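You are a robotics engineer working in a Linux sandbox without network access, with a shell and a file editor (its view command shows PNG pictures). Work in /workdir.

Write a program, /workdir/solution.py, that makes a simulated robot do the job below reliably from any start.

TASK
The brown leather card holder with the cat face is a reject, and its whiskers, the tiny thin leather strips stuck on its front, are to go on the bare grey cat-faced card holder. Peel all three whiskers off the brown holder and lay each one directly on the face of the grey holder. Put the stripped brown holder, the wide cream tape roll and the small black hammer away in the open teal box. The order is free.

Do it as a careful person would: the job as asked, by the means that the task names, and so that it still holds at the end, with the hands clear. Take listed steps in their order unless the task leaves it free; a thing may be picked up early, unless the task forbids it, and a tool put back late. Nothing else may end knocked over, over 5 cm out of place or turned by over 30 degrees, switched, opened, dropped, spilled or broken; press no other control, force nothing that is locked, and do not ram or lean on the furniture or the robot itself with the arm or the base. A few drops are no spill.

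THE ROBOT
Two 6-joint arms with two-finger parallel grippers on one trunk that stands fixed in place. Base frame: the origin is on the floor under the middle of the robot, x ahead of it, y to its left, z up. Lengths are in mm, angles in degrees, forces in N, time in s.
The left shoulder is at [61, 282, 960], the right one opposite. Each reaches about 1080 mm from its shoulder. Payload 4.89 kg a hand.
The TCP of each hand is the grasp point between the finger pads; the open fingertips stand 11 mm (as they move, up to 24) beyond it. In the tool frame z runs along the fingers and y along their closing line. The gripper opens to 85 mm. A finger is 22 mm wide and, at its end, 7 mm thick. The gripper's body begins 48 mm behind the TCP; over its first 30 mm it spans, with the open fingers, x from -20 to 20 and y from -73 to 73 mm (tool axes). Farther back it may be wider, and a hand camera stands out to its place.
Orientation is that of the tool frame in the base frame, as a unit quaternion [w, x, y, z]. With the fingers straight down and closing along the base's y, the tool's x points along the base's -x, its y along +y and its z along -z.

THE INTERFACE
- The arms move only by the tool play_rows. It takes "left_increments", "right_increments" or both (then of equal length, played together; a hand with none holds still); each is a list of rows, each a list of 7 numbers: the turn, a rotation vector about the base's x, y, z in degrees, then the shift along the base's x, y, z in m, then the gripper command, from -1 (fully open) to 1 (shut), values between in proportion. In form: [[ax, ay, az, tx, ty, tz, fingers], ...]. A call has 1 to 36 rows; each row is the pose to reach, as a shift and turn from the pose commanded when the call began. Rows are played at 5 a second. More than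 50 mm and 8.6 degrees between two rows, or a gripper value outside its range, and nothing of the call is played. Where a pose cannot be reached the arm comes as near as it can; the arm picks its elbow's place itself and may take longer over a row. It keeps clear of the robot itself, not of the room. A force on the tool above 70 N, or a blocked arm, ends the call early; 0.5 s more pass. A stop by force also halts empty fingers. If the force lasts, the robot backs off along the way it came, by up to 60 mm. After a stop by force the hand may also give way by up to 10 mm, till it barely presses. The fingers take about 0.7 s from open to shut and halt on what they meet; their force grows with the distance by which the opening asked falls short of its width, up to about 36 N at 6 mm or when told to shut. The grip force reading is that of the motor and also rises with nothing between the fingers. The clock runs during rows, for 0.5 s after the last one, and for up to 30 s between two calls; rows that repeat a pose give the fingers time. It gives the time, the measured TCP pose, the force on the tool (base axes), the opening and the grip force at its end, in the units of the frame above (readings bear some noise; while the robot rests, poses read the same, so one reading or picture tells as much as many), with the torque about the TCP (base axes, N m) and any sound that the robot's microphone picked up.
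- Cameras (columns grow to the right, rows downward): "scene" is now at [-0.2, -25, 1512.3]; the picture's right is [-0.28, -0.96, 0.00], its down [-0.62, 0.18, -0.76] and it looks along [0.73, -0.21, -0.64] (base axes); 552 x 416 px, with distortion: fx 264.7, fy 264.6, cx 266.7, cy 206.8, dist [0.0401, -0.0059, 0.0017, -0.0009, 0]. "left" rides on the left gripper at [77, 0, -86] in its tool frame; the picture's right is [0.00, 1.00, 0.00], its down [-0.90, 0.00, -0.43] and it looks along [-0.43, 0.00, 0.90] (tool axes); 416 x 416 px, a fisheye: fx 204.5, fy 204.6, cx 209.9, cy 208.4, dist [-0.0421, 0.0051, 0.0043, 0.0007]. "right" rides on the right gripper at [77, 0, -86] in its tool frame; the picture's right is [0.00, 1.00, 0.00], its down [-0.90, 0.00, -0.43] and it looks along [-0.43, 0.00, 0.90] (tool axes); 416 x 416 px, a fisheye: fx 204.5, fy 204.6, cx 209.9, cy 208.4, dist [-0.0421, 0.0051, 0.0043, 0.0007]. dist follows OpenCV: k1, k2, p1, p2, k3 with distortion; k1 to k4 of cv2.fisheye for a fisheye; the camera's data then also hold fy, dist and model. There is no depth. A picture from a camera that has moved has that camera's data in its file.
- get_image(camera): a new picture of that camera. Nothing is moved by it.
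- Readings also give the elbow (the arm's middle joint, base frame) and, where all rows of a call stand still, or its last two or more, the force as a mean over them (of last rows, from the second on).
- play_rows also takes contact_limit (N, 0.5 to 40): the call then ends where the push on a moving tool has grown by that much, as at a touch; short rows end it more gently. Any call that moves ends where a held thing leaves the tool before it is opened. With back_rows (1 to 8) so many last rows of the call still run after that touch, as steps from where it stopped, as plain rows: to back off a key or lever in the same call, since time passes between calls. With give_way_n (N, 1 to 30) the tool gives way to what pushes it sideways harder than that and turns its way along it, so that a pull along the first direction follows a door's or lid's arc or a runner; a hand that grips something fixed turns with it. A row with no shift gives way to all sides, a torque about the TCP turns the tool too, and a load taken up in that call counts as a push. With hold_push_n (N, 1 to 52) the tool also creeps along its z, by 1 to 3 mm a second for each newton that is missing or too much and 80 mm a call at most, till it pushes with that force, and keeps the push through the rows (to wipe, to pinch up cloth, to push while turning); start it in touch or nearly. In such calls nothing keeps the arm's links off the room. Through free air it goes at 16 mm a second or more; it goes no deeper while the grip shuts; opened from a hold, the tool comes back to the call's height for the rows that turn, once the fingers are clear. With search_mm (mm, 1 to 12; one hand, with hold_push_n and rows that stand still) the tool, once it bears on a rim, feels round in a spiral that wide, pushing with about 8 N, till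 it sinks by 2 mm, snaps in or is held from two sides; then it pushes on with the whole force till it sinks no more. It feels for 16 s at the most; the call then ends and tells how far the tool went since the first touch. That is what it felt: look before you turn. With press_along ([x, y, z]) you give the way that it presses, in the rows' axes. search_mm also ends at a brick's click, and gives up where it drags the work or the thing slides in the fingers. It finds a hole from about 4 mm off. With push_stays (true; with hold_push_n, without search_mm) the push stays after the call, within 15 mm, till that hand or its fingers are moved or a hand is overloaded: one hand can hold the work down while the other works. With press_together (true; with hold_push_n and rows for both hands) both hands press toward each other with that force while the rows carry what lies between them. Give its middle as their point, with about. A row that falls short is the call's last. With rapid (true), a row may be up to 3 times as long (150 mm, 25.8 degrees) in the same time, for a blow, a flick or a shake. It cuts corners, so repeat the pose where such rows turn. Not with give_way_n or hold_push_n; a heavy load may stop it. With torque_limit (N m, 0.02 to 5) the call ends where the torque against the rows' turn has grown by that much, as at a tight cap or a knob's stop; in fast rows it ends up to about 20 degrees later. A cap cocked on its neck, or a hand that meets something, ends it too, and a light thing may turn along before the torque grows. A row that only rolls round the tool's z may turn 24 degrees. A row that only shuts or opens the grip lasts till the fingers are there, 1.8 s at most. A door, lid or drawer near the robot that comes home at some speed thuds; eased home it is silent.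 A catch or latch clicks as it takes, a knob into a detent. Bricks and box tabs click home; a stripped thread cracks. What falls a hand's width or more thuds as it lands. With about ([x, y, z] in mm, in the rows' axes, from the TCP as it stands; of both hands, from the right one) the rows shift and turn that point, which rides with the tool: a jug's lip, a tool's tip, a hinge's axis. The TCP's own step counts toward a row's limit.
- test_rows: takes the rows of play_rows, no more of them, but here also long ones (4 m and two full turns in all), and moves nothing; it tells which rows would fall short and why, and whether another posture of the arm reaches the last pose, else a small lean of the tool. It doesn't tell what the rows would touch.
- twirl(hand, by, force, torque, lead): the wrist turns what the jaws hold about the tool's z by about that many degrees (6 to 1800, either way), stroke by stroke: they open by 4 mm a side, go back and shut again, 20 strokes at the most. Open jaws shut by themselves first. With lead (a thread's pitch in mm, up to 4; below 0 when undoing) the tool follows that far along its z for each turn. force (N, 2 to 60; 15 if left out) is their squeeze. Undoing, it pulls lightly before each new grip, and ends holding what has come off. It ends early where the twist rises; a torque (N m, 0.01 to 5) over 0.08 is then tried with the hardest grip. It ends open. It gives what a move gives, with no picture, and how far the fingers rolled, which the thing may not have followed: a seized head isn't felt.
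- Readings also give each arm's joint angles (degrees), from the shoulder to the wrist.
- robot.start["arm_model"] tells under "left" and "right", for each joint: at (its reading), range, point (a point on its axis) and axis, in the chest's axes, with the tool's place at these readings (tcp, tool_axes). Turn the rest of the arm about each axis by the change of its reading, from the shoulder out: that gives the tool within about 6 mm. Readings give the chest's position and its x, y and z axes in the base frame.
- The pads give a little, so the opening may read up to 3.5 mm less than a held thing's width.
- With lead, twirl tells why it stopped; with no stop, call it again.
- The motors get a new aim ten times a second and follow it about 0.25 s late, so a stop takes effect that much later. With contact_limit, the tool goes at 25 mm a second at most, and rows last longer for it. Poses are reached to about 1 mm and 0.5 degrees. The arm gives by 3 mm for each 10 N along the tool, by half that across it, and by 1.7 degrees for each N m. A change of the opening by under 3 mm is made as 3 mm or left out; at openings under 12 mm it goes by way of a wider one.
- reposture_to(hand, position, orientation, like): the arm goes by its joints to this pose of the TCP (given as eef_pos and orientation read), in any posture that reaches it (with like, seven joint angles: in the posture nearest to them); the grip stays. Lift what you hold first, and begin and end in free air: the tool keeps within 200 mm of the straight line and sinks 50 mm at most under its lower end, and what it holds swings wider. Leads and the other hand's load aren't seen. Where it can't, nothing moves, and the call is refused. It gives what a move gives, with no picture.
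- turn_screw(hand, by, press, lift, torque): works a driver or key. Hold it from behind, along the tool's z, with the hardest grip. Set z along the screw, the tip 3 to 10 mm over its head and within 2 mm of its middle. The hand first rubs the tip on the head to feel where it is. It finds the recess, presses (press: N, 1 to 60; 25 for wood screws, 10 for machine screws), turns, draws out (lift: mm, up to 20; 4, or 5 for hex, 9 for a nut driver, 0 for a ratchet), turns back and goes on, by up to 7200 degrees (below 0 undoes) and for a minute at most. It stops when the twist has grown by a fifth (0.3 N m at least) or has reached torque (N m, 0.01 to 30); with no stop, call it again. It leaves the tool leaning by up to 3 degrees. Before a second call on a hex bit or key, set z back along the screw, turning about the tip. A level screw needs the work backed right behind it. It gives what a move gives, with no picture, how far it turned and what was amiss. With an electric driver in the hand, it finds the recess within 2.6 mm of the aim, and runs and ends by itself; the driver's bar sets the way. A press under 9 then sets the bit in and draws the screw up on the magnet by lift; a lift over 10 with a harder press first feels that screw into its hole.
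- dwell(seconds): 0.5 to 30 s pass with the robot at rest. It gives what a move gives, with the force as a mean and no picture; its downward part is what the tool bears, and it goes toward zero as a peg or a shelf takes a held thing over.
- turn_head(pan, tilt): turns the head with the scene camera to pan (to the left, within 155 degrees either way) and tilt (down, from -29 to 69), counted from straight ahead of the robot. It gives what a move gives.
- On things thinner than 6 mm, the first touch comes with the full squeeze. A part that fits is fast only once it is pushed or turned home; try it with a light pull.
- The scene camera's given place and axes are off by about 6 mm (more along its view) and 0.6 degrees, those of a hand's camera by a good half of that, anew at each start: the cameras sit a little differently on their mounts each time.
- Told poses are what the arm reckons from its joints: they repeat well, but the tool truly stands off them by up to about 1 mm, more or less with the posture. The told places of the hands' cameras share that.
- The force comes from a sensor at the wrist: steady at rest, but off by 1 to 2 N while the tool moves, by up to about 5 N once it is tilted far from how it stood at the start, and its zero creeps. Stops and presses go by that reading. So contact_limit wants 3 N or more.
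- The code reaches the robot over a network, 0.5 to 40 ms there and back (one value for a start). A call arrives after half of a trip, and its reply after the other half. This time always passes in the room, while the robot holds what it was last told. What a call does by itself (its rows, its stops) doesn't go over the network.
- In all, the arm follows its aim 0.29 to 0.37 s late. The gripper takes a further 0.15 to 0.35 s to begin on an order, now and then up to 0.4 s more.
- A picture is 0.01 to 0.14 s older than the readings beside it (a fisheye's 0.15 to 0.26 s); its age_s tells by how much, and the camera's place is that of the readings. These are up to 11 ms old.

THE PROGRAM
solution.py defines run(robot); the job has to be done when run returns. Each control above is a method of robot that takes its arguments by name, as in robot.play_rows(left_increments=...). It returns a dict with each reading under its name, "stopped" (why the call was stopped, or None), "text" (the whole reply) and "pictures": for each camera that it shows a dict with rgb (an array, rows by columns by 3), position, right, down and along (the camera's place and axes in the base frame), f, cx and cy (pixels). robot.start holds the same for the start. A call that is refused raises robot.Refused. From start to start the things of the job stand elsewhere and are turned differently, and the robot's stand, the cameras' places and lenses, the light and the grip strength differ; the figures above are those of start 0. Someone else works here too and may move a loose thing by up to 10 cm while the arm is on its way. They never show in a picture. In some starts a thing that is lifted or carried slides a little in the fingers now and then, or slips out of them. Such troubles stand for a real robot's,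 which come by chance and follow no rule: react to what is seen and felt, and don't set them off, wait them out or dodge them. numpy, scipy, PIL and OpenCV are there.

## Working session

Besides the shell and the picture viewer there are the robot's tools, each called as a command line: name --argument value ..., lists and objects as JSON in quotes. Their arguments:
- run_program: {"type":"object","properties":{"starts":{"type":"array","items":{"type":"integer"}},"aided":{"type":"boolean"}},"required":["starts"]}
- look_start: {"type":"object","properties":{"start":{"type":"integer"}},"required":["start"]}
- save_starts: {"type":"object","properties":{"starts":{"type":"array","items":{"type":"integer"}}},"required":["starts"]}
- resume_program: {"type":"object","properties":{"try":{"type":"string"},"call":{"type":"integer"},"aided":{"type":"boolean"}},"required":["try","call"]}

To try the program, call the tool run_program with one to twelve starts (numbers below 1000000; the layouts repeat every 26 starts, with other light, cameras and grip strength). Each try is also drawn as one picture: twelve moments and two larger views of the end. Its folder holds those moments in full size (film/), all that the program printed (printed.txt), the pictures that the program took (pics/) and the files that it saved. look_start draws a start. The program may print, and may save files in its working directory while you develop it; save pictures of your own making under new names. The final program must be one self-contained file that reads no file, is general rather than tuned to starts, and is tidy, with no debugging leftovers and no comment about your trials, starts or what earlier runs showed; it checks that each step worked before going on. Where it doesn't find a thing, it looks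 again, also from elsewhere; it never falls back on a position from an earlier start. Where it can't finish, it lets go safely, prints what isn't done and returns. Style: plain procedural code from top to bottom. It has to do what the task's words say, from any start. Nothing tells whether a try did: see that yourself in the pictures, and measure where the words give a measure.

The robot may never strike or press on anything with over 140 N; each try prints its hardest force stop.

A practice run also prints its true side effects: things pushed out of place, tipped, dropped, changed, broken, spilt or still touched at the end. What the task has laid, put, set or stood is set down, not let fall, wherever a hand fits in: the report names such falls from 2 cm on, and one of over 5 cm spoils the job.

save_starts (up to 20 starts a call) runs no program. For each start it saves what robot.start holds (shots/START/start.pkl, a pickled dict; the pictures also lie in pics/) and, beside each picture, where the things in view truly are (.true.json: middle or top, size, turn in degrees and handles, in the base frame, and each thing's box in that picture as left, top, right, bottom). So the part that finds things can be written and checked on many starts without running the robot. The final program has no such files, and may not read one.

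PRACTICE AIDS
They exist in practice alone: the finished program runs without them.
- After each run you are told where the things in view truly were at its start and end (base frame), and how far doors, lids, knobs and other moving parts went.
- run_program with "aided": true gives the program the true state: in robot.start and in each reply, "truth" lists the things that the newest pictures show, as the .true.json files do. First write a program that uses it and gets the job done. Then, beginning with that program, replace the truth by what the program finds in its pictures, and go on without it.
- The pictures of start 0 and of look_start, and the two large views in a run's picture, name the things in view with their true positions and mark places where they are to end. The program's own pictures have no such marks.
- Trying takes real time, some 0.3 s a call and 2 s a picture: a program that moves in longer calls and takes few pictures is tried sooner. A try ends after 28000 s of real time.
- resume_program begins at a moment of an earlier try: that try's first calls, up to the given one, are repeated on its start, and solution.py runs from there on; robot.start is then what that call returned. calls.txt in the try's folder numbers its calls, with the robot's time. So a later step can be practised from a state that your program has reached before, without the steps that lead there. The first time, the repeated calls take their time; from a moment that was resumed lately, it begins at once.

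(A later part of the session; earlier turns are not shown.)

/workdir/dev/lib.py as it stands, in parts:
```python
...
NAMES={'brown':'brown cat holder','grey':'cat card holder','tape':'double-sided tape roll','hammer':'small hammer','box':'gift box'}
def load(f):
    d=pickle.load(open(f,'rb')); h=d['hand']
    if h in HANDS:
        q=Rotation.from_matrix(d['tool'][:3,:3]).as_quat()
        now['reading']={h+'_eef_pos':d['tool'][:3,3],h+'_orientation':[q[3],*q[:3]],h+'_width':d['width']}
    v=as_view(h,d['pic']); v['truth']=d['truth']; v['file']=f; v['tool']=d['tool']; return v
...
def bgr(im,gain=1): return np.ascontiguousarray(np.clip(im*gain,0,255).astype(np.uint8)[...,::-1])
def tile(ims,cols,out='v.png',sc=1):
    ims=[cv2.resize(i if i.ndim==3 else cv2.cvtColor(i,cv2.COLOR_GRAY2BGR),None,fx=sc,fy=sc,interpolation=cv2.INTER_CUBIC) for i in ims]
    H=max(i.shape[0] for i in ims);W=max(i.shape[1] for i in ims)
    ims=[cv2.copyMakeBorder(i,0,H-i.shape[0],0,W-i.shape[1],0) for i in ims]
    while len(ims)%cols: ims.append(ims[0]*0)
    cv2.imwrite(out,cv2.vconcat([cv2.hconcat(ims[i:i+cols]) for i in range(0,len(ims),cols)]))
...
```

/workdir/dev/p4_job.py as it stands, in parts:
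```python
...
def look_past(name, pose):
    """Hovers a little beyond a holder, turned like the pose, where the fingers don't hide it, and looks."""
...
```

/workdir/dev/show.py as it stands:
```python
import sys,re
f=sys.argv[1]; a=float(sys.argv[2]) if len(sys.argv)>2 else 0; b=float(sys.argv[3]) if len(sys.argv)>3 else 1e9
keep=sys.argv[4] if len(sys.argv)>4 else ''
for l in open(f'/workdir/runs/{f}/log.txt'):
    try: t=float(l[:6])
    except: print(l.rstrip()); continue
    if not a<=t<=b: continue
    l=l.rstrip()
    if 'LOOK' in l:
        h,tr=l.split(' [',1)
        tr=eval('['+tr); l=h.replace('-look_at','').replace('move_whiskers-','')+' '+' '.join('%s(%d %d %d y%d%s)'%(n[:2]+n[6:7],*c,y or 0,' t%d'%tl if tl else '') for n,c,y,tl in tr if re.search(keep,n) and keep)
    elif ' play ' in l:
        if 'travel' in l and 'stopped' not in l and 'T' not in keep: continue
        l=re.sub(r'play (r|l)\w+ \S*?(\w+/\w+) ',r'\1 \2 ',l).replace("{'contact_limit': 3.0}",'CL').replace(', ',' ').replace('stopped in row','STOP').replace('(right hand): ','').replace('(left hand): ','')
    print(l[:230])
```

run_program --starts '[1,2,4,5,6,7,9,10,11,12,13,14]' --aided true

```text
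start 1: the simulator could not run this start; take another

start 2: the simulator could not run this start; take another

start 4: the simulator could not run this start; take another

start 5: the program ran to its end; ended at 1218 s after 422 calls; force stops 0; side effects: none; picture: runs/012_start5/film.png
truly, at the start (base frame, mm): cat card holder middle [756.0, -49.0, 753.0], turned -59.0 degrees; brown cat holder middle [645.0, 79.0, 753.0], turned -45.0 degrees; double-sided tape roll middle [809.0, 108.0, 762.0], turned -45.0 degrees; small hammer middle [941.0, -238.0, 758.0], turned 177.0 degrees; folded leather liner sheet middle [720.0, 343.0, 759.0], its own corners [[481.0, 368.0, 758.0], [483.0, 365.0, 757.0], [699.0, 581.0, 757.0], [697.0, 583.0, 759.0]], 52% lying open; folded faux leather middle [732.0, 338.0, 758.0], its own corners [[600.0, 258.0, 761.0], [482.0, 364.0, 754.0], [699.0, 581.0, 755.0], [697.0, 583.0, 761.0]], 59% lying open; faux leather sheet middle [730.0, 342.0, 753.0], its own corners [[498.0, 373.0, 753.0], [757.0, 101.0, 753.0], [964.0, 316.0, 753.0], [702.0, 578.0, 753.0]], 100% lying open; faux leather sheet middle [731.0, 341.0, 751.0], its own corners [[498.0, 374.0, 751.0], [757.0, 97.0, 751.0], [966.0, 314.0, 751.0], [702.0, 578.0, 751.0]], 100% lying open; leather offcut middle [534.0, 203.0, 752.0], turned -45.0 degrees; leather offcut middle [518.0, 201.0, 752.0], turned -45.0 degrees; leather offcut middle [493.0, 244.0, 751.0], turned -45.0 degrees; leather offcut middle [522.0, 185.0, 752.0], turned -45.0 degrees; leather offcut middle [498.0, 188.0, 750.0], turned -45.0 degrees; leather offcut middle [481.0, 209.0, 751.0], turned -45.0 degrees; leather offcut middle [459.0, 236.0, 751.0], turned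 -45.0 degrees; tape liner scrap middle [461.0, 225.0, 752.0], turned -45.0 degrees
truly, at the end (base frame, mm): cat card holder middle [756.0, -49.0, 753.0], turned -59.0 degrees; brown cat holder middle [644.0, 80.0, 753.0], turned -43.0 degrees; double-sided tape roll middle [896.0, -12.0, 763.0], turned 108.0 degrees; small hammer middle [943.0, -237.0, 758.0], turned 176.0 degrees
truly, parts that move: table drawer slides from 0 (shut) to 280 (open) mm: 0 at the start, 0 to 0 on the way, 0 at the end
Trying again: stopped in row 3 (right hand): the held thing left the tool; the commanded pose is now the measured one
Trying again: a whisker is nowhere to be seen
Trying again: a whisker is nowhere to be seen
Trying again: a whisker is nowhere to be seen
Trying again: a whisker is nowhere to be seen
Trying again: a whisker is nowhere to be seen
Trying again: a whisker is nowhere to be seen
Trying again: a whisker is nowhere to be seen
Trying again: a whisker is nowhere to be seen
Trying again: a whisker is nowhere to be seen
Trying again: a whisker is nowhere to be seen
Trying again: a whisker is nowhere to be seen
Not done: moving the whiskers (not all three whiskers lie on the grey holder)
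Not done: putting the brown holder away (it may still carry a whisker)
Trying again: the box is not where it was
Trying again: the box is not where it was
Trying again: the box is not where it was
Trying again: the box is not where it was
Trying again: the box is not where it was
Trying again: the box is not where it was
Trying again: the box is not where it was
Not done: putting the hammer away (the hammer is not in the box)
end 1218 s

start 6: the simulator could not run this start; take another

start 7: the program did not end by itself; ended at 420 s after 202 calls; force stops 0; side effects: none; picture: runs/012_start7/film.png
truly, at the start (base frame, mm): cat card holder middle [720.0, -155.0, 753.0], turned -59.0 degrees; brown cat holder middle [609.0, -27.0, 753.0], turned -45.0 degrees; double-sided tape roll middle [773.0, 1.0, 762.0], turned -45.0 degrees; small hammer middle [876.0, -359.0, 758.0], turned -94.0 degrees; leather offcut middle [502.0, 107.0, 751.0], turned -45.0 degrees; leather offcut middle [498.0, 97.0, 752.0], turned -45.0 degrees; leather offcut middle [483.0, 95.0, 752.0], turned -45.0 degrees; leather offcut middle [487.0, 79.0, 752.0], turned -45.0 degrees; leather offcut middle [457.0, 138.0, 751.0], turned -45.0 degrees; leather offcut middle [463.0, 82.0, 750.0], turned -45.0 degrees; leather offcut middle [445.0, 103.0, 751.0], turned -45.0 degrees; tape liner scrap middle [439.0, 108.0, 752.0], turned -44.0 degrees; tape liner scrap middle [431.0, 104.0, 752.0], turned -45.0 degrees; tape liner scrap middle [425.0, 119.0, 752.0], turned -45.0 degrees; gift box middle [873.0, -117.0, 798.0], turned -45.0 degrees; leather offcut middle [424.0, 130.0, 751.0], turned -45.0 degrees
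truly, at the end (base frame, mm): crooked brown whisker middle [633.0, -102.0, 752.0], turned -19.0 degrees; cat card holder middle [720.0, -155.0, 753.0], turned -59.0 degrees; brown whisker middle [728.0, -183.0, 756.0], turned -59.0 degrees; brown whisker middle [692.0, -141.0, 756.0], turned 136.0 degrees; brown cat holder middle [609.0, -26.0, 753.0], turned -44.0 degrees; double-sided tape roll middle [773.0, 1.0, 762.0], turned -45.0 degrees; small hammer middle [876.0, -359.0, 758.0], turned -94.0 degrees; leather nose middle [714.0, -159.0, 755.0], turned -59.0 degrees; tape liner scrap middle [842.0, -268.0, 750.0], turned -25.0 degrees; table drawer middle [775.0, -177.0, 651.0], slid to 0.0 (shut 0.0, open 280.0); gift box middle [873.0, -117.0, 798.0], turned -45.0 degrees; brown nose middle [604.0, -31.0, 755.0], turned -44.0 degrees; leather thread caddy middle [999.0, -195.0, 781.0], turned -45.0 degrees; leather patch middle [997.0, -59.0, 756.0], turned -30.0 degrees; leather offcut middle [487.0, 79.0, 752.0], turned -45.0 degrees; leather offcut middle [498.0, 97.0, 752.0], turned -45.0 degrees
truly, parts that move: table drawer slides from 0 (shut) to 280 (open) mm: 0 at the start, 0 to 0 on the way, 0 at the end
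Trying again: stopped in row 6 (right hand): the held thing left the tool; the commanded pose is now the measured one
Trying again: a whisker is nowhere to be seen
Trying again: a whisker is nowhere to be seen
Trying again: a whisker is nowhere to be seen
Trying again: a whisker is nowhere to be seen
Trying again: a whisker is nowhere to be seen
Trying again: a whisker is nowhere to be seen

start 9: the program ran to its end; ended at 961 s after 337 calls; force stops 0; side effects: whisker brown on the floor; whisker brown was dropped, not set down; picture: runs/012_start9/film.png
truly, at the start (base frame, mm): cat card holder middle [650.0, -84.0, 753.0], turned -59.0 degrees; brown cat holder middle [538.0, 44.0, 753.0], turned -45.0 degrees; double-sided tape roll middle [703.0, 72.0, 762.0], turned -45.0 degrees; small hammer middle [819.0, -269.0, 758.0], turned -147.0 degrees; leather offcut middle [431.0, 178.0, 751.0], turned -45.0 degrees; folded leather liner sheet middle [613.0, 307.0, 759.0], its own corners [[375.0, 333.0, 758.0], [377.0, 330.0, 757.0], [593.0, 546.0, 757.0], [590.0, 548.0, 759.0]], 52% lying open; leather offcut middle [428.0, 168.0, 752.0], turned -45.0 degrees; folded faux leather middle [626.0, 303.0, 758.0], its own corners [[494.0, 222.0, 761.0], [376.0, 328.0, 754.0], [593.0, 546.0, 755.0], [590.0, 548.0, 761.0]], 59% lying open; leather offcut middle [412.0, 166.0, 752.0], turned -45.0 degrees; leather offcut middle [416.0, 150.0, 752.0], turned -45.0 degrees; leather offcut middle [386.0, 209.0, 751.0], turned -45.0 degrees; faux leather sheet middle [624.0, 307.0, 753.0], its own corners [[391.0, 338.0, 753.0], [651.0, 65.0, 753.0], [857.0, 281.0, 753.0], [596.0, 543.0, 753.0]], 100% lying open; faux leather sheet middle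 [625.0, 305.0, 751.0], its own corners [[392.0, 338.0, 751.0], [651.0, 61.0, 751.0], [859.0, 279.0, 751.0], [596.0, 543.0, 751.0]], 100% lying open; leather offcut middle [392.0, 152.0, 750.0], turned -45.0 degrees; leather offcut middle [375.0, 174.0, 751.0], turned -45.0 degrees; tape liner scrap middle [368.0, 178.0, 752.0], turned -44.0 degrees
truly, at the end (base frame, mm): cat card holder middle [650.0, -84.0, 753.0], turned -59.0 degrees; brown cat holder middle [538.0, 44.0, 753.0], turned -44.0 degrees; double-sided tape roll middle [777.0, -47.0, 763.0], turned -74.0 degrees; small hammer middle [793.0, -45.0, 797.0], turned 180.0 degrees; folded leather liner sheet middle [613.0, 307.0, 758.0], its own corners [[375.0, 333.0, 758.0], [377.0, 330.0, 757.0], [593.0, 546.0, 757.0], [590.0, 548.0, 759.0]], 52% lying open; folded faux leather middle [626.0, 303.0, 758.0], its own corners [[494.0, 222.0, 761.0], [376.0, 328.0, 754.0], [593.0, 546.0, 755.0], [590.0, 548.0, 761.0]], 59% lying open
truly, parts that move: table drawer slides from 0 (shut) to 280 (open) mm: 0 at the start, 0 to 0 on the way, 0 at the end
Trying again: stopped in row 7 (right hand): the held thing left the tool; the commanded pose is now the measured one
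Trying again: a whisker is nowhere to be seen
Trying again: a whisker is nowhere to be seen
Trying again: a whisker is nowhere to be seen
Trying again: a whisker is nowhere to be seen
Trying again: a whisker is nowhere to be seen
Trying again: a whisker is nowhere to be seen
Trying again: a whisker is nowhere to be seen
Trying again: a whisker is nowhere to be seen
Trying again: a whisker is nowhere to be seen
Trying again: a whisker is nowhere to be seen
Trying again: a whisker is nowhere to be seen
Not done: moving the whiskers (not all three whiskers lie on the grey holder)
Not done: putting the brown holder away (it may still carry a whisker)
end 960 s

start 10: the program ran to its end; ended at 1053 s after 394 calls; force stops 0; side effects: none; picture: runs/012_start10/film.png
truly, at the start (base frame, mm): cat card holder middle [650.0, 58.0, 753.0], turned -59.0 degrees; brown cat holder middle [538.0, 185.0, 753.0], turned -45.0 degrees; double-sided tape roll middle [702.0, 214.0, 762.0], turned -45.0 degrees; small hammer middle [802.0, -140.0, 758.0], turned -144.0 degrees; leather offcut middle [428.0, 309.0, 752.0], turned -45.0 degrees; leather offcut middle [416.0, 291.0, 752.0], turned -45.0 degrees; leather offcut middle [431.0, 320.0, 751.0], turned -45.0 degrees; leather offcut middle [412.0, 307.0, 752.0], turned -45.0 degrees; leather offcut middle [392.0, 294.0, 750.0], turned -45.0 degrees; leather sliver middle [378.0, 258.0, 750.0], turned -45.0 degrees; leather offcut middle [375.0, 315.0, 751.0], turned -45.0 degrees; tape liner scrap middle [368.0, 320.0, 752.0], turned -44.0 degrees; leather offcut middle [386.0, 351.0, 751.0], turned -45.0 degrees; tape liner scrap middle [360.0, 316.0, 752.0], turned -45.0 degrees; thread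 wisp middle [353.0, 322.0, 750.0], turned -45.0 degrees; tape liner scrap middle [355.0, 331.0, 752.0], turned -45.0 degrees
truly, at the end (base frame, mm): cat card holder middle [650.0, 58.0, 753.0], turned -59.0 degrees; brown cat holder middle [804.0, 89.0, 757.0], turned -135.0 degrees; double-sided tape roll middle [785.0, 90.0, 768.0], turned 107.0 degrees; small hammer middle [801.0, 96.0, 804.0], turned 92.0 degrees; folded leather liner sheet middle [613.0, 449.0, 758.0], its own corners [[375.0, 475.0, 758.0], [377.0, 471.0, 757.0], [593.0, 687.0, 757.0], [590.0, 690.0, 759.0]], 52% lying open; folded faux leather middle [626.0, 444.0, 758.0], its own corners [[494.0, 364.0, 761.0], [376.0, 470.0, 754.0], [593.0, 687.0, 755.0], [590.0, 690.0, 761.0]], 59% lying open; faux leather sheet middle [624.0, 448.0, 753.0], its own corners [[391.0, 479.0, 753.0], [651.0, 207.0, 753.0], [857.0, 423.0, 753.0], [596.0, 684.0, 753.0]], 100% lying open; faux leather sheet middle [624.0, 447.0, 751.0], its own corners [[392.0, 480.0, 751.0], [651.0, 203.0, 751.0], [859.0, 421.0, 751.0], [596.0, 684.0, 751.0]], 100% lying open; leather offcut middle [386.0, 351.0, 751.0], turned -45.0 degrees
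truly, parts that move: table drawer slides from 0 (shut) to 280 (open) mm: 0 at the start, 0 to 0 on the way, 0 at the end; rivet press ram slides from 0 (shut) to 26 (open) mm: -0 at the start, -0 to -0 on the way, -0 at the end; rivet press lever turns from 0 (shut) to 55 (open) degrees: -0 at the start, -0 to -0 on the way, -0 at the end; burnishing wheel turns from 0 (shut) to 360 (open) degrees: -0 at the start, -0 to -0 on the way, -0 at the end; hot stamp switch turns from -12 (shut) to 12 (open) degrees: -12 at the start, -12 to -12 on the way, -12 at the end; hot stamp ram slides from 0 (shut) to 26 (open) mm: -0 at the start, -0 to -0 on the way, -0 at the end; hot stamp lever turns from 0 (shut) to 55 (open) degrees: -0 at the start, -0 to -0 on the way, -0 at the end; burnisher switch turns from -12 (shut) to 12 (open) degrees: -12 at the start, -12 to -12 on the way, -12 at the end
Not done: putting the hammer away (the hammer is nowhere to be seen)
Trying again: a whisker is nowhere to be seen
Trying again: a whisker is nowhere to be seen
Trying again: a whisker is nowhere to be seen
Trying again: a whisker is nowhere to be seen
Trying again: a whisker is nowhere to be seen
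Trying again: a whisker is nowhere to be seen
Trying again: a whisker is nowhere to be seen
Trying again: a whisker is nowhere to be seen
Trying again: a whisker is nowhere to be seen
Trying again: a whisker is nowhere to be seen
Trying again: a whisker is nowhere to be seen
Trying again: a whisker is nowhere to be seen
end 1053 s

start 11: the program ran to its end; ended at 625 s after 247 calls; force stops 0; side effects: none; picture: runs/012_start11/film.png
truly, at the start (base frame, mm): cat card holder middle [756.0, -49.0, 753.0], turned -59.0 degrees; brown cat holder middle [645.0, 79.0, 753.0], turned -45.0 degrees; double-sided tape roll middle [809.0, 108.0, 762.0], turned -45.0 degrees; small hammer middle [963.0, -214.0, 758.0], turned -68.0 degrees; leather offcut middle [534.0, 203.0, 752.0], turned -45.0 degrees; tape liner scrap middle [461.0, 225.0, 752.0], turned -45.0 degrees; leather offcut middle [518.0, 201.0, 752.0], turned -45.0 degrees; leather offcut middle [481.0, 209.0, 751.0], turned -45.0 degrees; thread wisp middle [459.0, 216.0, 750.0], turned -45.0 degrees; leather offcut middle [498.0, 188.0, 750.0], turned -45.0 degrees; folded leather liner sheet middle [720.0, 343.0, 759.0], its own corners [[481.0, 368.0, 758.0], [483.0, 365.0, 757.0], [699.0, 581.0, 757.0], [697.0, 583.0, 759.0]], 52% lying open; folded faux leather middle [732.0, 338.0, 758.0], its own corners [[600.0, 258.0, 761.0], [482.0, 364.0, 754.0], [699.0, 581.0, 755.0], [697.0, 583.0, 761.0]], 59% lying open; faux leather sheet middle [730.0, 342.0, 753.0], its own corners [[498.0, 373.0, 753.0], [757.0, 101.0, 753.0], [964.0, 316.0, 753.0], [702.0, 578.0, 753.0]], 100% lying open; faux leather sheet middle [731.0, 341.0, 751.0], its own corners [[498.0, 374.0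, 751.0], [757.0, 97.0, 751.0], [966.0, 314.0, 751.0], [702.0, 578.0, 751.0]], 100% lying open
truly, at the end (base frame, mm): cat card holder middle [756.0, -49.0, 753.0], turned -59.0 degrees; brown cat holder middle [916.0, -12.0, 757.0], turned -136.0 degrees; double-sided tape roll middle [892.0, -16.0, 768.0], turned 107.0 degrees; small hammer middle [959.0, -218.0, 758.0], turned -66.0 degrees
truly, parts that move: table drawer slides from 0 (shut) to 280 (open) mm: 0 at the start, 0 to 0 on the way, 0 at the end; rivet press ram slides from 0 (shut) to 26 (open) mm: -0 at the start, -0 to -0 on the way, -0 at the end
Trying again: the whisker is not between the fingers
Trying again: stopped in row 4 (right hand): the held thing left the tool; the commanded pose is now the measured one
Trying again: the box is not where it was
Trying again: the box is not where it was
Trying again: the box is not where it was
Trying again: stopped in row 6 (right hand): the held thing left the tool; the commanded pose is now the measured one
Trying again: the box is not where it was
Trying again: the box is not where it was
Trying again: the box is not where it was
Not done: putting the hammer away (the hammer is not in the box)
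end 625 s

start 12: the simulator could not run this start; take another

start 13: the program ran to its end; ended at 414 s after 197 calls; force stops 0; side effects: none; picture: runs/012_start13/film.png
truly, at the start (base frame, mm): cat card holder middle [685.0, 22.0, 753.0], turned -59.0 degrees; brown cat holder middle [574.0, 150.0, 753.0], turned -45.0 degrees; double-sided tape roll middle [738.0, 178.0, 762.0], turned -45.0 degrees; small hammer middle [876.0, -165.0, 758.0], turned 19.0 degrees; folded leather liner sheet middle [649.0, 413.0, 759.0], its own corners [[411.0, 439.0, 758.0], [413.0, 436.0, 757.0], [628.0, 651.0, 757.0], [626.0, 654.0, 759.0]], 52% lying open; folded faux leather middle [662.0, 408.0, 758.0], its own corners [[529.0, 328.0, 761.0], [411.0, 434.0, 754.0], [628.0, 651.0, 755.0], [626.0, 654.0, 761.0]], 59% lying open; faux leather sheet middle [659.0, 413.0, 753.0], its own corners [[427.0, 444.0, 753.0], [687.0, 171.0, 753.0], [893.0, 387.0, 753.0], [631.0, 648.0, 753.0]], 100% lying open; faux leather sheet middle [660.0, 411.0, 751.0], its own corners [[427.0, 444.0, 751.0], [686.0, 167.0, 751.0], [895.0, 385.0, 751.0], [631.0, 648.0, 751.0]], 100% lying open; leather offcut middle [463.0, 274.0, 752.0], turned -45.0 degrees; leather offcut middle [422.0, 315.0, 751.0], turned -45.0 degrees; leather offcut middle [447.0, 272.0, 752.0], turned -45.0 degrees; leather offcut middle [451.0, 256.0, 752.0], turned -45.0 degrees; leather offcut middle [410.0, 280.0, 751.0], turned -45.0 degrees; leather offcut middle [428.0, 258.0, 750.0], turned -45.0 degrees; leather offcut middle [388.0, 307.0, 751.0], turned -45.0 degrees; tape liner scrap middle [390.0, 296.0, 752.0], turned -45.0 degrees
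truly, at the end (base frame, mm): cat card holder middle [685.0, 22.0, 753.0], turned -59.0 degrees; brown cat holder middle [847.0, 57.0, 757.0], turned -137.0 degrees; double-sided tape roll middle [822.0, 56.0, 768.0], turned 107.0 degrees; small hammer middle [846.0, -121.0, 758.0], turned 17.0 degrees; folded leather liner sheet middle [649.0, 413.0, 758.0], its own corners [[411.0, 439.0, 758.0], [413.0, 436.0, 757.0], [628.0, 651.0, 757.0], [626.0, 654.0, 759.0]], 52% lying open; folded faux leather middle [662.0, 408.0, 758.0], its own corners [[529.0, 328.0, 761.0], [411.0, 434.0, 754.0], [628.0, 651.0, 755.0], [626.0, 654.0, 761.0]], 59% lying open; faux leather sheet middle [659.0, 413.0, 753.0], its own corners [[427.0, 444.0, 753.0], [687.0, 171.0, 753.0], [893.0, 387.0, 753.0], [631.0, 648.0, 753.0]], 100% lying open; faux leather sheet middle [660.0, 411.0, 751.0], its own corners [[427.0, 444.0, 751.0], [686.0, 167.0, 751.0], [895.0, 385.0, 751.0], [631.0, 648.0, 751.0]], 100% lying open
truly, parts that move: table drawer slides from 0 (shut) to 280 (open) mm: 0 at the start, 0 to 0 on the way, 0 at the end
Trying again: the box is not where it was
Trying again: the box is not where it was
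Trying again: the box is not where it was
Trying again: the box is not where it was
Trying again: the box is not where it was
Trying again: the hammer is not where it was
Trying again: neither arm can bring the hammer into the box
Not done: putting the hammer away (the hammer is not in the box)
end 414 s

start 14: the program ran to its end; ended at 287 s after 137 calls; force stops 0; side effects: none; picture: runs/012_start14/film.png
truly, at the start (base frame, mm): cat card holder middle [614.0, -119.0, 753.0], turned -59.0 degrees; brown cat holder middle [503.0, 8.0, 753.0], turned -45.0 degrees; double-sided tape roll middle [667.0, 37.0, 762.0], turned -45.0 degrees; small hammer middle [804.0, -304.0, 758.0], turned -129.0 degrees; folded leather liner sheet middle [578.0, 272.0, 759.0], its own corners [[340.0, 298.0, 758.0], [342.0, 294.0, 757.0], [558.0, 510.0, 757.0], [555.0, 513.0, 759.0]], 52% lying open; folded faux leather middle [591.0, 267.0, 758.0], its own corners [[459.0, 187.0, 761.0], [341.0, 293.0, 754.0], [558.0, 510.0, 755.0], [555.0, 513.0, 761.0]], 59% lying open; faux leather sheet middle [589.0, 271.0, 753.0], its own corners [[356.0, 302.0, 753.0], [616.0, 30.0, 753.0], [822.0, 245.0, 753.0], [561.0, 507.0, 753.0]], 100% lying open; faux leather sheet middle [589.0, 270.0, 751.0], its own corners [[357.0, 303.0, 751.0], [616.0, 26.0, 751.0], [824.0, 244.0, 751.0], [561.0, 507.0, 751.0]], 100% lying open; leather offcut middle [395.0, 143.0, 751.0], turned -45.0 degrees; leather offcut middle [392.0, 132.0, 752.0], turned -45.0 degrees; leather offcut middle [376.0, 130.0, 752.0], turned -45.0 degrees; leather offcut middle [381.0, 114.0, 752.0], turned -45.0 degrees; leather offcut middle [351.0, 174.0, 751.0], turned -45.0 degrees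; leather offcut middle [357.0, 117.0, 750.0], turned -45.0 degrees; leather sliver middle [347.0, 129.0, 751.0], turned -45.0 degrees; gift box middle [767.0, -81.0, 798.0], turned -45.0 degrees
truly, at the end (base frame, mm): cat card holder middle [614.0, -119.0, 753.0], turned -59.0 degrees; brown cat holder middle [756.0, -80.0, 757.0], turned 46.0 degrees; double-sided tape roll middle [745.0, -77.0, 768.0], turned -75.0 degrees; small hammer middle [760.0, -78.0, 800.0], turned 180.0 degrees
truly, parts that move: table drawer slides from 0 (shut) to 280 (open) mm: 0 at the start, 0 to 0 on the way, 0 at the end
end 287 s
```

```bash
cd /workdir; for s in 5 7 9 11; do echo == $s; t=$(grep -m1 TROUBLE runs/012_start$s/log.txt | cut -c1-6); python3 dev/show.py 012_start$s $(python3 -c "print($t-16,$t+12)") 'whi|crook|brown c' | grep -v -e calib -e spot | cut -c1-190; done
```

```text
== 5
 113.1 LOOK 17_s-whiskers_on_grey-locate-follow crd(726 -36 756 y-47) brw(763 -77 756 y125) brc(644 80 753 y-44)
 113.1   strips ['(26.1 -9.0 4.5 y-177)', '(-19.9 -17.2 4.5 y-177)']
 115.8 LOOK 18_take_whisker-look_past crd(726 -36 756 y-47) brw(628 99 756 y-66) brc(644 80 753 y-44)
 115.8   still brown holder (645.1 78.9 750.0 y-45) (644.4 79.2 750.0 y-43) 0.95 True
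 119.4 r take_whisker/touch 11 CL [628.3 97.1 778.9] goal [628.2 97.0 771.0] tilt 0 F [-0.3 0.1 1.4] T [-0.06 -0.02 0.03] w 13.9 STOP 9 the force on the tool changed
 121.0 r take_whisker/press 5 {'hold_push_n': 3.0} [628.3 97.1 778.8] goal [628.3 97.1 778.9] tilt 0 F [-0.1 0.2 2.4] T [-0.03 -0.04 0.03] w 13.9
 123.4 r take_whisker/set_fingers 6  [628.2 96.9 778.2] goal [628.3 97.1 778.8] tilt 0 F [-0.5 0.0 3.2] T [-0.05 -0.05 0.0] w 3.6
 125.3 r move_whiskers/take_whisker 6  [628.1 96.7 787.4] goal [628.3 97.1 788.8] tilt 0 F [-0.7 0.0 0.0] T [-0.02 -0.12 0.01] w 3.6
 127.6 LOOK 19_lay_whisker-look_past crd(726 -36 756 y-47) brw(742 -26 791 y-56 t5) brw(763 -77 756 y125) brc(644 80 753 y-43)
 127.6   still grey holder (755.8 -48.6 750.0 y-59) (755.6 -49.3 750.0 y-59) 0.94 True
 129.1 r lay_whisker/travel 3  [745.9 -25.2 784.2] goal [745.8 -24.9 786.0] tilt 0 F [-0.4 0.0 0.3] T [-0.02 -0.06 0.01] w 0.0 STOP 3 the held thing left the tool;
 129.1 TROUBLE stopped in row 3 (right hand): the held thing left the tool; the commanded pose is now the measured one
 131.3 r release/set_fingers 6  [745.9 -25.2 784.2] goal [745.9 -25.2 784.2] tilt 0 F [-0.2 0.0 0.2] T [-0.03 -0.03 0.01] w 10.8
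 133.1 r recover/recover 6  [745.4 -25.2 920.1] goal [745.9 -25.2 920.0] tilt 0 F [-1.0 0.4 -0.1] T [-0.07 -0.15 -0.01] w 10.8
 135.0 LOOK 20_s-whiskers_on_grey-locate-follow crd(725 -36 756 y-42) brw(713 -49 754 y71 t156) brw(763 -77 756 y125) brc(644 80 753 y-43)
 135.0   strips ['(26.4 -8.7 4.5 y-177)', '(-19.8 -17.1 4.5 y-170)']
 138.4 LOOK 21_-whiskers_on_brown-locate-follow crd(725 -36 756 y-42) brw(713 -49 754 y71 t156) brw(763 -77 756 y125) brc(644 80 753 y-43)
 141.1 LOOK 22_whiskers_on_brown brc(644 80 753 y-43)
 141.1   still brown holder (644.0 79.9 750.0 y-42) (644.2 79.4 750.0 y-42) 0.90 True
== 7
  64.9 LOOK 12_take_whisker-look_past crd(615 -60 756 y3) brw(593 -8 756 y-67) brw(579 -22 756 y157) brc(609 -27 753 y-45)
  64.9   still brown holder (609.1 -27.4 750.0 y-45) (609.0 -27.2 750.0 y-45) 0.90 True
  68.7 r take_whisker/touch 11 CL [616.1 -59.4 778.3] goal [615.8 -59.1 771.0] tilt 0 F [0.4 0.2 1.6] T [-0.05 0.06 0.02] w 14.4 STOP 8 the force on the tool changed
  70.3 r take_whisker/press 5 {'hold_push_n': 3.0} [616.1 -59.4 778.2] goal [616.1 -59.4 778.3] tilt 0 F [0.4 -0.2 3.4] T [-0.01 0.06 0.02] w 14.4
  73.1 r take_whisker/set_fingers 6  [616.1 -59.5 778.2] goal [616.1 -59.4 778.2] tilt 0 F [0.5 0.6 3.6] T [-0.03 0.04 0.01] w 3.6
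  75.0 r move_whiskers/take_whisker 6  [615.5 -59.5 787.2] goal [616.1 -59.4 788.2] tilt 0 F [0.7 0.8 -0.2] T [-0.1 0.11 -0.01] w 3.6
  76.5 r look_past/travel 10  [685.1 -124.9 810.0] goal [736.6 -173.4 815.0] tilt 0 F [0.2 0.1 0.5] T [-0.04 0.03 0.0] w 0.0 STOP 6 the held thing left the tool;
  76.5 TROUBLE stopped in row 6 (right hand): the held thing left the tool; the commanded pose is now the measured one
  78.8 r release/set_fingers 6  [685.1 -124.8 809.9] goal [685.1 -124.9 810.0] tilt 0 F [0.0 0.1 0.1] T [-0.04 0.02 0.0] w 10.8
  80.4 r recover/recover 5  [685.7 -124.9 920.5] goal [685.1 -124.9 920.0] tilt 0 F [0.3 0.2 -0.6] T [-0.03 0.05 -0.01] w 10.8
  83.5 LOOK 13_s-whiskers_on_grey-locate-follow crd(633 -102 752 y-19) brc(609 -27 753 y-45)
  83.5   strips []
  86.5 LOOK 14_-whiskers_on_brown-locate-follow brw(593 -8 756 y-67) brw(579 -22 756 y157) brc(609 -27 753 y-45)
== 9
 118.0 LOOK 17_s-whiskers_on_grey-locate-follow crd(620 -70 756 y-48) brw(656 -111 756 y125) brc(538 44 753 y-45)
 118.0   strips ['(26.0 -8.9 4.5 y-177)', '(-20.4 -17.2 4.5 y-177)']
 120.9 LOOK 18_take_whisker-look_past brw(522 63 756 y-67) brc(538 44 753 y-45)
 120.9   still brown holder (537.2 43.8 750.0 y-45) (537.6 43.8 750.0 y-45) 0.92 True
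 124.8 r take_whisker/touch 11 CL [522.9 60.9 779.3] goal [522.9 61.0 771.0] tilt 0 F [-0.5 -0.1 2.1] T [-0.05 -0.05 0.0] w 13.7 STOP 9 the force on the tool changed
 126.4 r take_whisker/press 5 {'hold_push_n': 3.0} [522.9 60.9 779.4] goal [522.9 60.9 779.3] tilt 0 F [-0.5 0.1 1.7] T [-0.04 -0.08 0.02] w 13.9
 128.7 r take_whisker/set_fingers 6  [522.9 60.9 779.5] goal [522.9 60.9 779.4] tilt 0 F [-0.5 0.3 1.4] T [-0.07 -0.08 0.01] w 3.1
 130.6 r move_whiskers/take_whisker 6  [523.0 61.0 788.7] goal [522.9 60.9 789.4] tilt 0 F [-0.2 -0.4 0.6] T [0.04 -0.04 -0.01] w 3.1
 132.8 r look_past/travel 9  [651.2 -92.7 814.0] goal [661.9 -105.0 815.0] tilt 0 F [-0.2 -0.2 0.9] T [0.04 -0.03 -0.01] w 0.0 STOP 7 the held thing left the tool; ['heard: thud thud']
 132.8 TROUBLE stopped in row 7 (right hand): the held thing left the tool; the commanded pose is now the measured one
 135.2 r release/set_fingers 6  [651.1 -92.4 814.0] goal [651.2 -92.7 814.0] tilt 0 F [-0.5 -0.3 0.8] T [0.05 -0.07 0.0] w 10.8
 136.8 r recover/recover 5  [650.8 -92.7 919.7] goal [651.2 -92.7 920.0] tilt 0 F [-0.1 0.2 0.0] T [-0.02 0.01 0.0] w 10.8
 139.2 LOOK 19_s-whiskers_on_grey-locate-follow crd(620 -70 756 y-48) brw(656 -111 756 y125) brc(538 44 753 y-44)
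 139.2   strips ['(25.8 -8.9 4.5 y-177)', '(-20.7 -17.3 4.5 y-178)']
 142.8 LOOK 20_-whiskers_on_brown-locate-follow brc(538 44 753 y-44)
== 11
  61.1 LOOK 12_take_whisker-look_past crd(651 47 756 y3) brw(628 98 756 y-67) brw(615 84 756 y157) brc(645 79 753 y-45)
  61.1   still brown holder (643.9 78.4 750.0 y-45) (644.6 78.1 750.0 y-45) 0.93 True
  64.8 r take_whisker/touch 11 CL [651.5 46.4 778.2] goal [651.5 46.3 771.0] tilt 0 F [0.1 0.0 0.5] T [-0.03 0.02 0.01] w 14.1 STOP 8 the force on the tool changed
  66.5 r take_whisker/press 5 {'hold_push_n': 3.0} [651.5 46.5 778.1] goal [651.5 46.4 778.2] tilt 0 F [0.0 -0.3 2.8] T [-0.02 0.06 0.0] w 14.1
  73.1 r take_whisker/set_fingers 6  [651.6 46.6 778.1] goal [651.5 46.5 778.1] tilt 0 F [0.0 -0.2 2.8] T [0.04 -0.01 0.01] w 4.2
  74.9 r move_whiskers/take_whisker 6  [651.6 46.5 787.4] goal [651.5 46.5 788.1] tilt 0 F [0.2 -0.3 0.0] T [0.03 0.01 -0.01] w 0.0
  74.9 TROUBLE the whisker is not between the fingers
  77.4 r release/set_fingers 6  [651.6 46.5 787.4] goal [651.5 46.5 788.1] tilt 0 F [0.1 -0.3 0.0] T [0.03 0.01 -0.01] w 10.6
  79.2 r recover/recover 6  [651.4 46.5 918.9] goal [651.5 46.5 920.0] tilt 0 F [0.1 0.1 -0.1] T [-0.02 0.01 0.0] w 10.6
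  81.5 LOOK 13_s-whiskers_on_grey-locate-follow brw(628 98 756 y-66) brc(644 79 753 y-44)
  81.5   strips []
  84.5 LOOK 14_-whiskers_on_brown-locate-follow crd(651 46 756 y6) brw(628 98 756 y-66) brc(644 79 753 y-44)
```

```bash
cd /workdir; cat > dev/t_inhand.py <<'E'
exec(open('/workdir/dev/lib.py').read())
import re
for run in sys.argv[1:]:
    L=open(f'runs/{run}/log.txt').read().splitlines(); out=[]
    last={}; pickpos=None; tk=None
    for l in L:
        if 'set_fingers' in l and ('take/' in l or 'take_whisker/' in l):
            pickpos=np.array(eval(re.search(r'\[[^\]]*\]',l).group(0))); w=re.search(r' w (\S+)',l).group(1); tk=prev; t0=float(l[:6])
        if 'left the tool' in l and 'play' in l: out.append('SLIP@%.1fs'%(float(l[:6])-t0))
        if 'LOOK' in l:
            f=glob.glob(f'runs/{run}/'+l.split()[2]+'.pkl')[0]
            if 'put_away-take' in f: prev=pickle.load(open(f,'rb'))
            elif 'take_whisker' in f: prev=None
            if 'lower_into_box' in f:
                d=pickle.load(open(f,'rb'))
                for t in d['truth']:
                    if t['name'] in NAMES.values() and t['centre'][2]>840:
                        a=[x for x in tk['truth'] if x['name']==t['name']]
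                        if not a: continue
                        R0=tk['tool'][:3,:3]; r0=(np.array(a[0]['centre'])-pickpos)@R0; r1=(np.array(t['centre'])-d['tool'][:3,3])@d['tool'][:3,:3]
                        out.append('%s%s'%(t['name'][:2],np.round(r1-r0).astype(int).tolist()))
    print(run,' '.join(out))
E
timeout 200 python3 dev/t_inhand.py 010_start0 010_start3 010_start20 012_start5 012_start7 012_start9 012_start10 012_start11 012_start13 012_start14
```

```text
010_start0 SLIP@3.8s SLIP@1.0s do[-1, 2, 0] SLIP@1.4s
010_start3 br[0, -1, 0] do[0, 0, 1] sm[0, 0, -1]Traceback (most recent call last):
  File "/workdir/dev/t_inhand.py", line 17, in <module>
    if t['name'] in NAMES.values() and t['centre'][2]>840:
                                       ~^^^^^^^^^^
KeyError: 'centre'
```

```bash
cd /workdir; sed -i "s/and t\['centre'\]\[2\]>840/and t.get('centre',[0,0,0])[2]>840/" dev/t_inhand.py; timeout 200 python3 dev/t_inhand.py 010_start20 012_start5 012_start7 012_start9 012_start10 012_start11 012_start13 012_start14; python3 - <<'E'
exec(open('/workdir/dev/lib.py').read())
for run in sorted(glob.glob('runs/01[02]_start*')):
    o=[]
    for f in sorted(glob.glob(run+'/*lay_whisker-look_past.pkl')):
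        d=pickle.load(open(f,'rb'))
        for t in d['truth']:
            if 'whisker' in t['name'] and t['centre'][2]>770: o.append('%s t%d z%d'%(np.round((np.array(t['centre'])-d['tool'][:3,3])@d['tool'][:3,:3],1),t['tilt'],t['foot_top_z'][1]-t['foot_top_z'][0]))
    print(run[5:],o)
E
```

```text
010_start20 br[2, 1, 0] do[2, 2, -1] sm[0, -1, 0]
012_start5 SLIP@5.7s do[-2, 2, -1] sm[0, 1, -1] sm[-1, 0, 0] sm[0, 1, 0] sm[-1, 2, -1] sm[0, 1, -1] sm[0, 1, 0] sm[0, 1, -1]
012_start7 SLIP@3.4s
012_start9 SLIP@4.1s do[-1, 0, 0] sm[0, 0, -1]
012_start10 br[-1, 1, -1] do[-2, 3, 0] sm[0, 0, -1]
012_start11 SLIP@3.2s br[1, -1, 0] do[-2, 2, 0] sm[0, 1, 0] sm[0, 2, 0] sm[0, 2, 0] SLIP@2.3s sm[0, 1, 0] sm[0, 1, 0] sm[0, 1, 0]
012_start13 br[1, 1, 1] do[0, 1, 0] sm[0, 1, 1] sm[-1, 1, 0] sm[1, 1, 0] sm[0, 0, 0] sm[1, 1, 0]
012_start14 br[0, 0, 0] do[-2, 1, 0] sm[0, -1, 0]
010_start0 ['[-0.6 -0.1 22.5] t4 z4', '[ 3.8 -0.5 22.5] t5 z4']
010_start20 ['[-0.1 -0.5 23.2] t9 z5', '[-4.6  2.3 23.6] t5 z6', '[ 1.4 -0.1 22.3] t8 z5']
010_start3 ['[-1.   0.2 22.2] t7 z4', '[-4.6  2.3 22.8] t5 z5', '[ 1.2  0.4 23.3] t8 z4']
012_start1 ['[ 1.4  0.1 21.7] t3 z4', '[-6.5  0.6 20.6] t6 z6', '[ 2.6 -0.5 21.8] t2 z3']
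012_start10 ['[ 0.1 -1.1 20.8] t10 z5', '[ 4.8 -2.2 22.1] t2 z4', '[-3.8 -0.2 21.5] t2 z4']
012_start11 ['[ 1.6 -0.2 22.5] t3 z3', '[ 0.7  0.3 22.9] t6 z5']
012_start12 ['[-0.7  0.2 22.2] t4 z4', '[-1.3  0.1 22.6] t8 z4']
012_start13 ['[-1.3  0.1 22.5] t4 z4', '[ 3.8 -0.9 21.6] t6 z6', '[-0.2  0.1 22.8] t7 z4']
012_start14 ['[ 1.1  0.4 22.4] t10 z5', '[-4.   1.2 23.5] t3 z5', '[ 4.3 -0.9 23.1] t2 z4']
012_start2 ['[-1.9 -0.2 22.6] t5 z4', '[ 0.2  0.3 22.6] t9 z4']
012_start4 ['[ 0.9  0.5 22.2] t11 z5', '[-3.9  2.8 24.2] t8 z7', '[ 4.  -0.6 23.2] t3 z5']
012_start5 ['[-1.   0.6 22.2] t1 z3', '[ 3.1 -0.5 22.4] t4 z4', '[-2.1  0.2 22.2] t5 z4']
012_start6 ['[-0.7 -0.2 22.6] t7 z4', '[-3.6 -0.4 22.6] t4 z4', '[ 0.5 -0.3 22.8] t7 z5']
012_start7 ['[ 3.6 -1.2 22.7] t1 z3', '[ 1.   0.2 23. ] t5 z5']
012_start9 ['[ 0.8 -0.2 22.4] t7 z4', '[-3.1  0.9 22.3] t4 z4']
```

```bash
cd /workdir; python3 - <<'E'
exec(open('/workdir/dev/lib.py').read())
ims=[]
for f in sorted(glob.glob('runs/012_start*/*lay_whisker-look_past.pkl'))[:24]:
    d=pickle.load(open(f,'rb')); im=bgr(d['pic']['rgb'][205:265,185:235].astype(float),1.8); im=cv2.resize(im,None,fx=4,fy=4,interpolation=cv2.INTER_CUBIC); cv2.putText(im,f[9:20],(2,12),0,0.45,(0,0,255),1); ims.append(im)
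tile(ims,8)
E
for s in 1 2 4 6 12; do echo $s $(tail -1 runs/012_start$s/log.txt | cut -c1-50); grep TROUBLE runs/012_start$s/log.txt | cut -c1-90 | head -5; done
```

```text
1 540.3 still brown holder (537.4 -27.1 750.0 y-4
 139.4 TROUBLE stopped in row 1 (right hand): the held thing left the tool; the commanded 
 187.4 TROUBLE a whisker is nowhere to be seen
 233.8 TROUBLE a whisker is nowhere to be seen
 280.4 TROUBLE a whisker is nowhere to be seen
 327.6 TROUBLE a whisker is nowhere to be seen
2 748.9 LOOK 110_move_whiskers-dropped_whiskers-loo
  75.6 TROUBLE stopped in row 1 (right hand): the held thing left the tool; the commanded 
 191.1 TROUBLE the whisker is not between the fingers
 243.5 TROUBLE a whisker is nowhere to be seen
 298.3 TROUBLE the whisker is not between the fingers
 366.0 TROUBLE a whisker is nowhere to be seen
4 520.9 spot hammer (619.6 -134.8 750.0 y-46) 0.5
 260.6 TROUBLE stopped in row 4 (right hand): the held thing left the tool; the commanded 
6 865.4 LOOK 126_move_whiskers-dropped_whiskers-loo
 600.9 TROUBLE a whisker is nowhere to be seen
 642.2 TROUBLE a whisker is nowhere to be seen
 683.4 TROUBLE a whisker is nowhere to be seen
 722.4 TROUBLE a whisker is nowhere to be seen
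 762.0 TROUBLE a whisker is nowhere to be seen
12 929.6 LOOK 134_move_whiskers-dropped_whiskers-loo
 101.3 TROUBLE stopped in row 4 (right hand): the held thing left the tool; the commanded 
 171.2 TROUBLE stopped in row 3 (right hand): the held thing left the tool; the commanded 
 220.7 TROUBLE the whisker is not between the fingers
 735.9 TROUBLE a whisker is nowhere to be seen
 777.3 TROUBLE a whisker is nowhere to be seen
```

View /workdir/v.png

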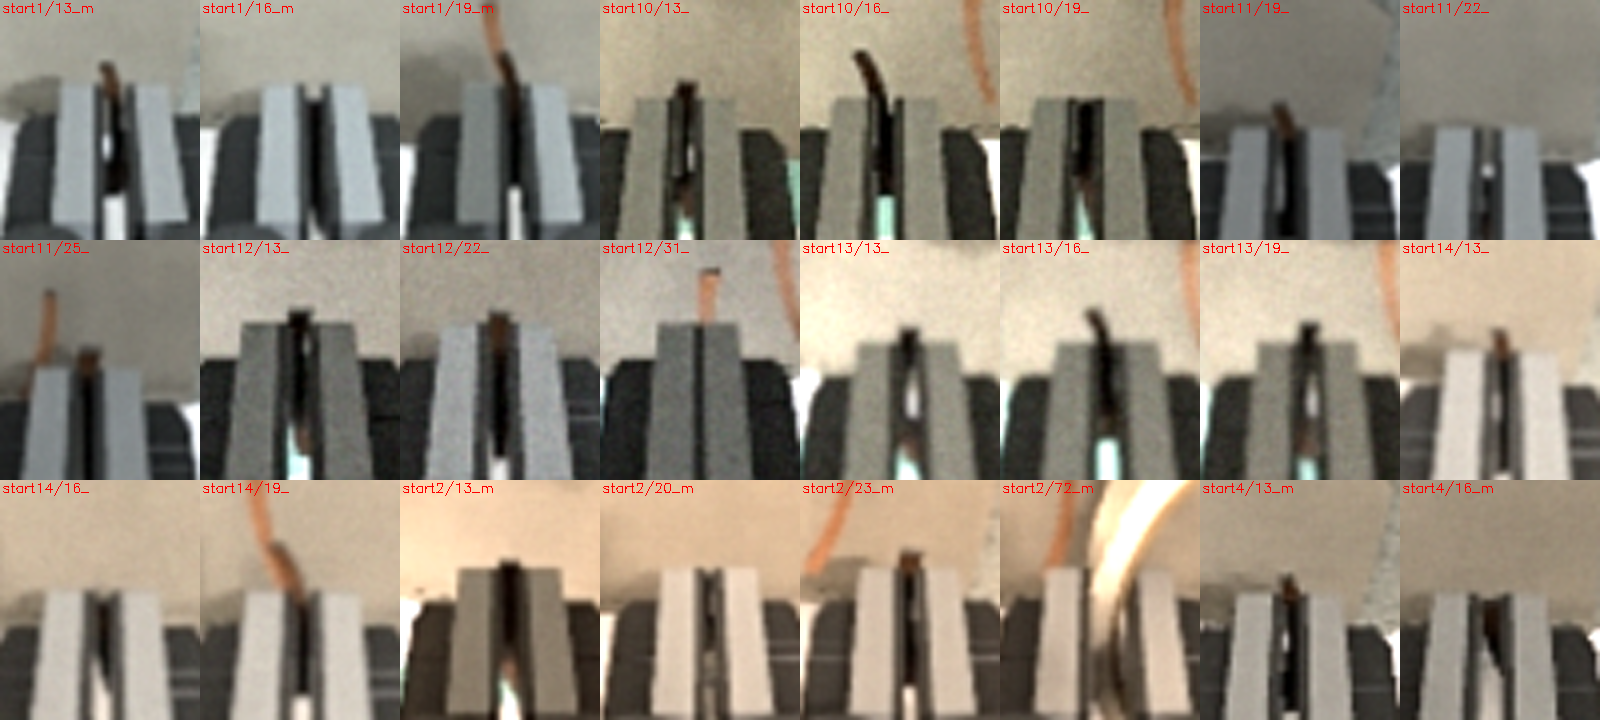

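```bash
cd /workdir; cat > dev/slips.py <<'E'
import sys,re,glob
for run in sys.argv[1:]:
  for d in sorted(glob.glob('/workdir/runs/'+run)):
    L=open(d+'/log.txt').read().splitlines(); picks=[]
    for i,l in enumerate(L):
        if 'set_fingers' in l and ('take/' in l or 'take_whisker/' in l):
            t0=float(l[:6]); z=eval(re.search(r'\[[^\]]*\]',l).group(0))[2]; w=re.search(r' w (\S+)',l).group(1); dur=t0-float(L[i-1][:6])
            s='%s@%.0f z%.1f w%s d%.1f'%('W' if 'whisker' in l else 'B',t0,z,w,dur)
            for m in L[i+1:]:
                if 'release/' in m or 'TROUBLE' in m: break
                if ' play ' in m and ('left the tool' in m or ' w 0.0' in m): s+=' **SLIP +%.1fs %s %s**'%(float(m[:6])-t0,m.split()[3].split('/')[-2:],re.findall(r'heard[^\]]*',m)); break
            picks.append(s)
    print(d[14:],' | '.join(picks[:9]))
E
python3 dev/slips.py '010*' '012*'
```

```text
010_start0 W@70 z777.8 w3.6 d2.7 | W@97 z777.8 w3.6 d2.5 | W@124 z778.0 w3.6 d2.5 **SLIP +3.8s ['look_past', 'travel'] []** | W@165 z778.8 w0.0 d2.5 **SLIP +1.0s ['move_whiskers', 'take_whisker'] []** | W@205 z777.9 w0.0 d2.6 **SLIP +1.9s ['move_whiskers', 'take_whisker'] []** | W@267 z773.6 w0.0 d2.6 **SLIP +1.9s ['move_whiskers', 'take_whisker'] []** | W@319 z773.3 w0.0 d2.4 **SLIP +1.9s ['move_whiskers', 'take_whisker'] []** | W@379 z773.5 w0.0 d2.5 **SLIP +2.0s ['move_whiskers', 'take_whisker'] []** | W@430 z773.2 w0.0 d2.3 **SLIP +2.0s ['move_whiskers', 'take_whisker'] []**
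010_start20 W@67 z778.2 w3.7 d2.4 | W@100 z778.5 w3.7 d6.7 | W@126 z778.6 w3.7 d2.3 | B@162 z773.4 w58.8 d2.2 | B@200 z781.0 w7.1 d2.5 | B@246 z781.0 w15.0 d2.7
010_start3 W@70 z778.0 w3.2 d2.4 | W@97 z777.9 w3.2 d2.4 | W@124 z778.0 w3.2 d2.4 | B@158 z772.9 w58.9 d2.2 | B@202 z780.3 w6.5 d2.4 | B@241 z778.0 w12.1 d2.5
012_start1 W@74 z777.9 w3.5 d6.7 | W@103 z777.7 w3.5 d2.7 | W@130 z777.8 w3.5 d2.2 **SLIP +8.4s ['lay_whisker', 'touch'] ["heard: thud'"]**
012_start10 W@70 z777.2 w3.2 d2.4 | W@96 z777.1 w3.7 d2.2 | W@123 z777.3 w3.7 d2.5 | B@154 z772.1 w58.9 d2.4 | B@193 z780.4 w6.4 d2.3 | B@237 z777.9 w12.0 d2.2
012_start11 W@73 z778.1 w4.2 d6.6 **SLIP +1.8s ['move_whiskers', 'take_whisker'] []** | W@114 z778.0 w3.4 d2.5 | W@142 z778.6 w2.3 d2.2 | W@169 z778.0 w3.0 d2.6 | B@204 z773.2 w58.9 d2.2 **SLIP +3.2s ['lower_into_box', 'travel'] []** | B@232 z773.2 w58.9 d2.2 | B@270 z781.6 w6.8 d2.5 | B@319 z778.5 w14.8 d2.5 | B@350 z777.9 w14.8 d2.4
012_start12 W@72 z778.2 w3.5 d2.8 | W@98 z778.1 w3.5 d2.6 **SLIP +3.2s ['look_past', 'travel'] []** | W@142 z777.9 w3.5 d2.8 | W@168 z778.4 w3.5 d2.2 **SLIP +2.9s ['look_past', 'travel'] []** | W@215 z777.9 w3.9 d6.7 **SLIP +4.8s ['look_past', 'travel'] []** | B@241 z773.2 w58.9 d2.4 | B@279 z780.5 w6.6 d2.2 | B@324 z778.3 w12.1 d2.5
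012_start13 W@72 z778.3 w3.6 d2.5 | W@99 z778.2 w3.6 d2.6 | W@127 z778.6 w3.1 d2.6 | B@158 z773.4 w58.8 d2.5 | B@196 z780.1 w6.7 d2.4 | B@241 z778.4 w14.9 d2.5 | B@273 z777.7 w14.9 d2.5 | B@305 z777.9 w14.9 d2.5 | B@337 z777.9 w14.9 d2.6
012_start14 W@71 z778.2 w3.6 d2.5 | W@99 z778.4 w3.6 d2.5 | W@126 z778.5 w3.6 d2.2 | B@163 z772.7 w58.8 d2.5 | B@208 z781.0 w6.8 d2.4 | B@248 z778.4 w12.0 d2.4
012_start2 W@70 z778.0 w3.6 d2.5 **SLIP +5.4s ['lay_whisker', 'travel'] []** | W@113 z778.9 w2.4 d2.2 | W@141 z778.3 w3.2 d2.6 | W@191 z780.3 w6.8 d2.3 | W@298 z782.9 w6.8 d2.3 | W@482 z788.5 w6.4 d32.2
012_start4 W@71 z778.1 w3.7 d2.4 | W@103 z778.0 w3.9 d6.6 | W@130 z778.6 w3.7 d2.2 | B@165 z772.8 w58.9 d2.4 | B@214 z780.1 w6.4 d2.4 | B@258 z777.8 w12.0 d2.4 **SLIP +2.9s ['lower_into_box', 'travel'] []** | B@276 z777.6 w12.0 d2.4
012_start5 W@71 z778.1 w4.1 d6.7 | W@97 z778.3 w3.6 d3.1 | W@123 z778.2 w3.6 d2.4 **SLIP +5.7s ['lay_whisker', 'travel'] []** | B@831 z780.4 w6.7 d2.9 | B@895 z775.6 w15.1 d3.2 | B@967 z775.4 w15.1 d3.2 | B@1012 z775.8 w15.1 d3.0 | B@1055 z775.4 w15.1 d3.2 | B@1098 z775.8 w15.1 d3.2
012_start6 W@70 z778.5 w3.6 d3.1 | W@98 z778.7 w3.6 d2.2 | W@125 z779.0 w3.1 d2.3 | B@161 z773.5 w58.8 d2.3 | B@199 z780.9 w6.7 d2.9 | B@243 z778.0 w15.1 d2.4
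012_start7 W@73 z778.2 w3.6 d2.8 **SLIP +3.4s ['look_past', 'travel'] []** | W@115 z778.1 w3.6 d2.5 | W@140 z778.4 w3.1 d2.2
012_start9 W@73 z778.4 w3.6 d2.3 | W@101 z778.1 w3.6 d2.9 | W@129 z779.5 w3.1 d2.3 **SLIP +4.1s ['look_past', 'travel'] ["heard: thud, thud'"]** | B@833 z780.3 w6.5 d3.3 | B@898 z778.3 w12.0 d3.0
```

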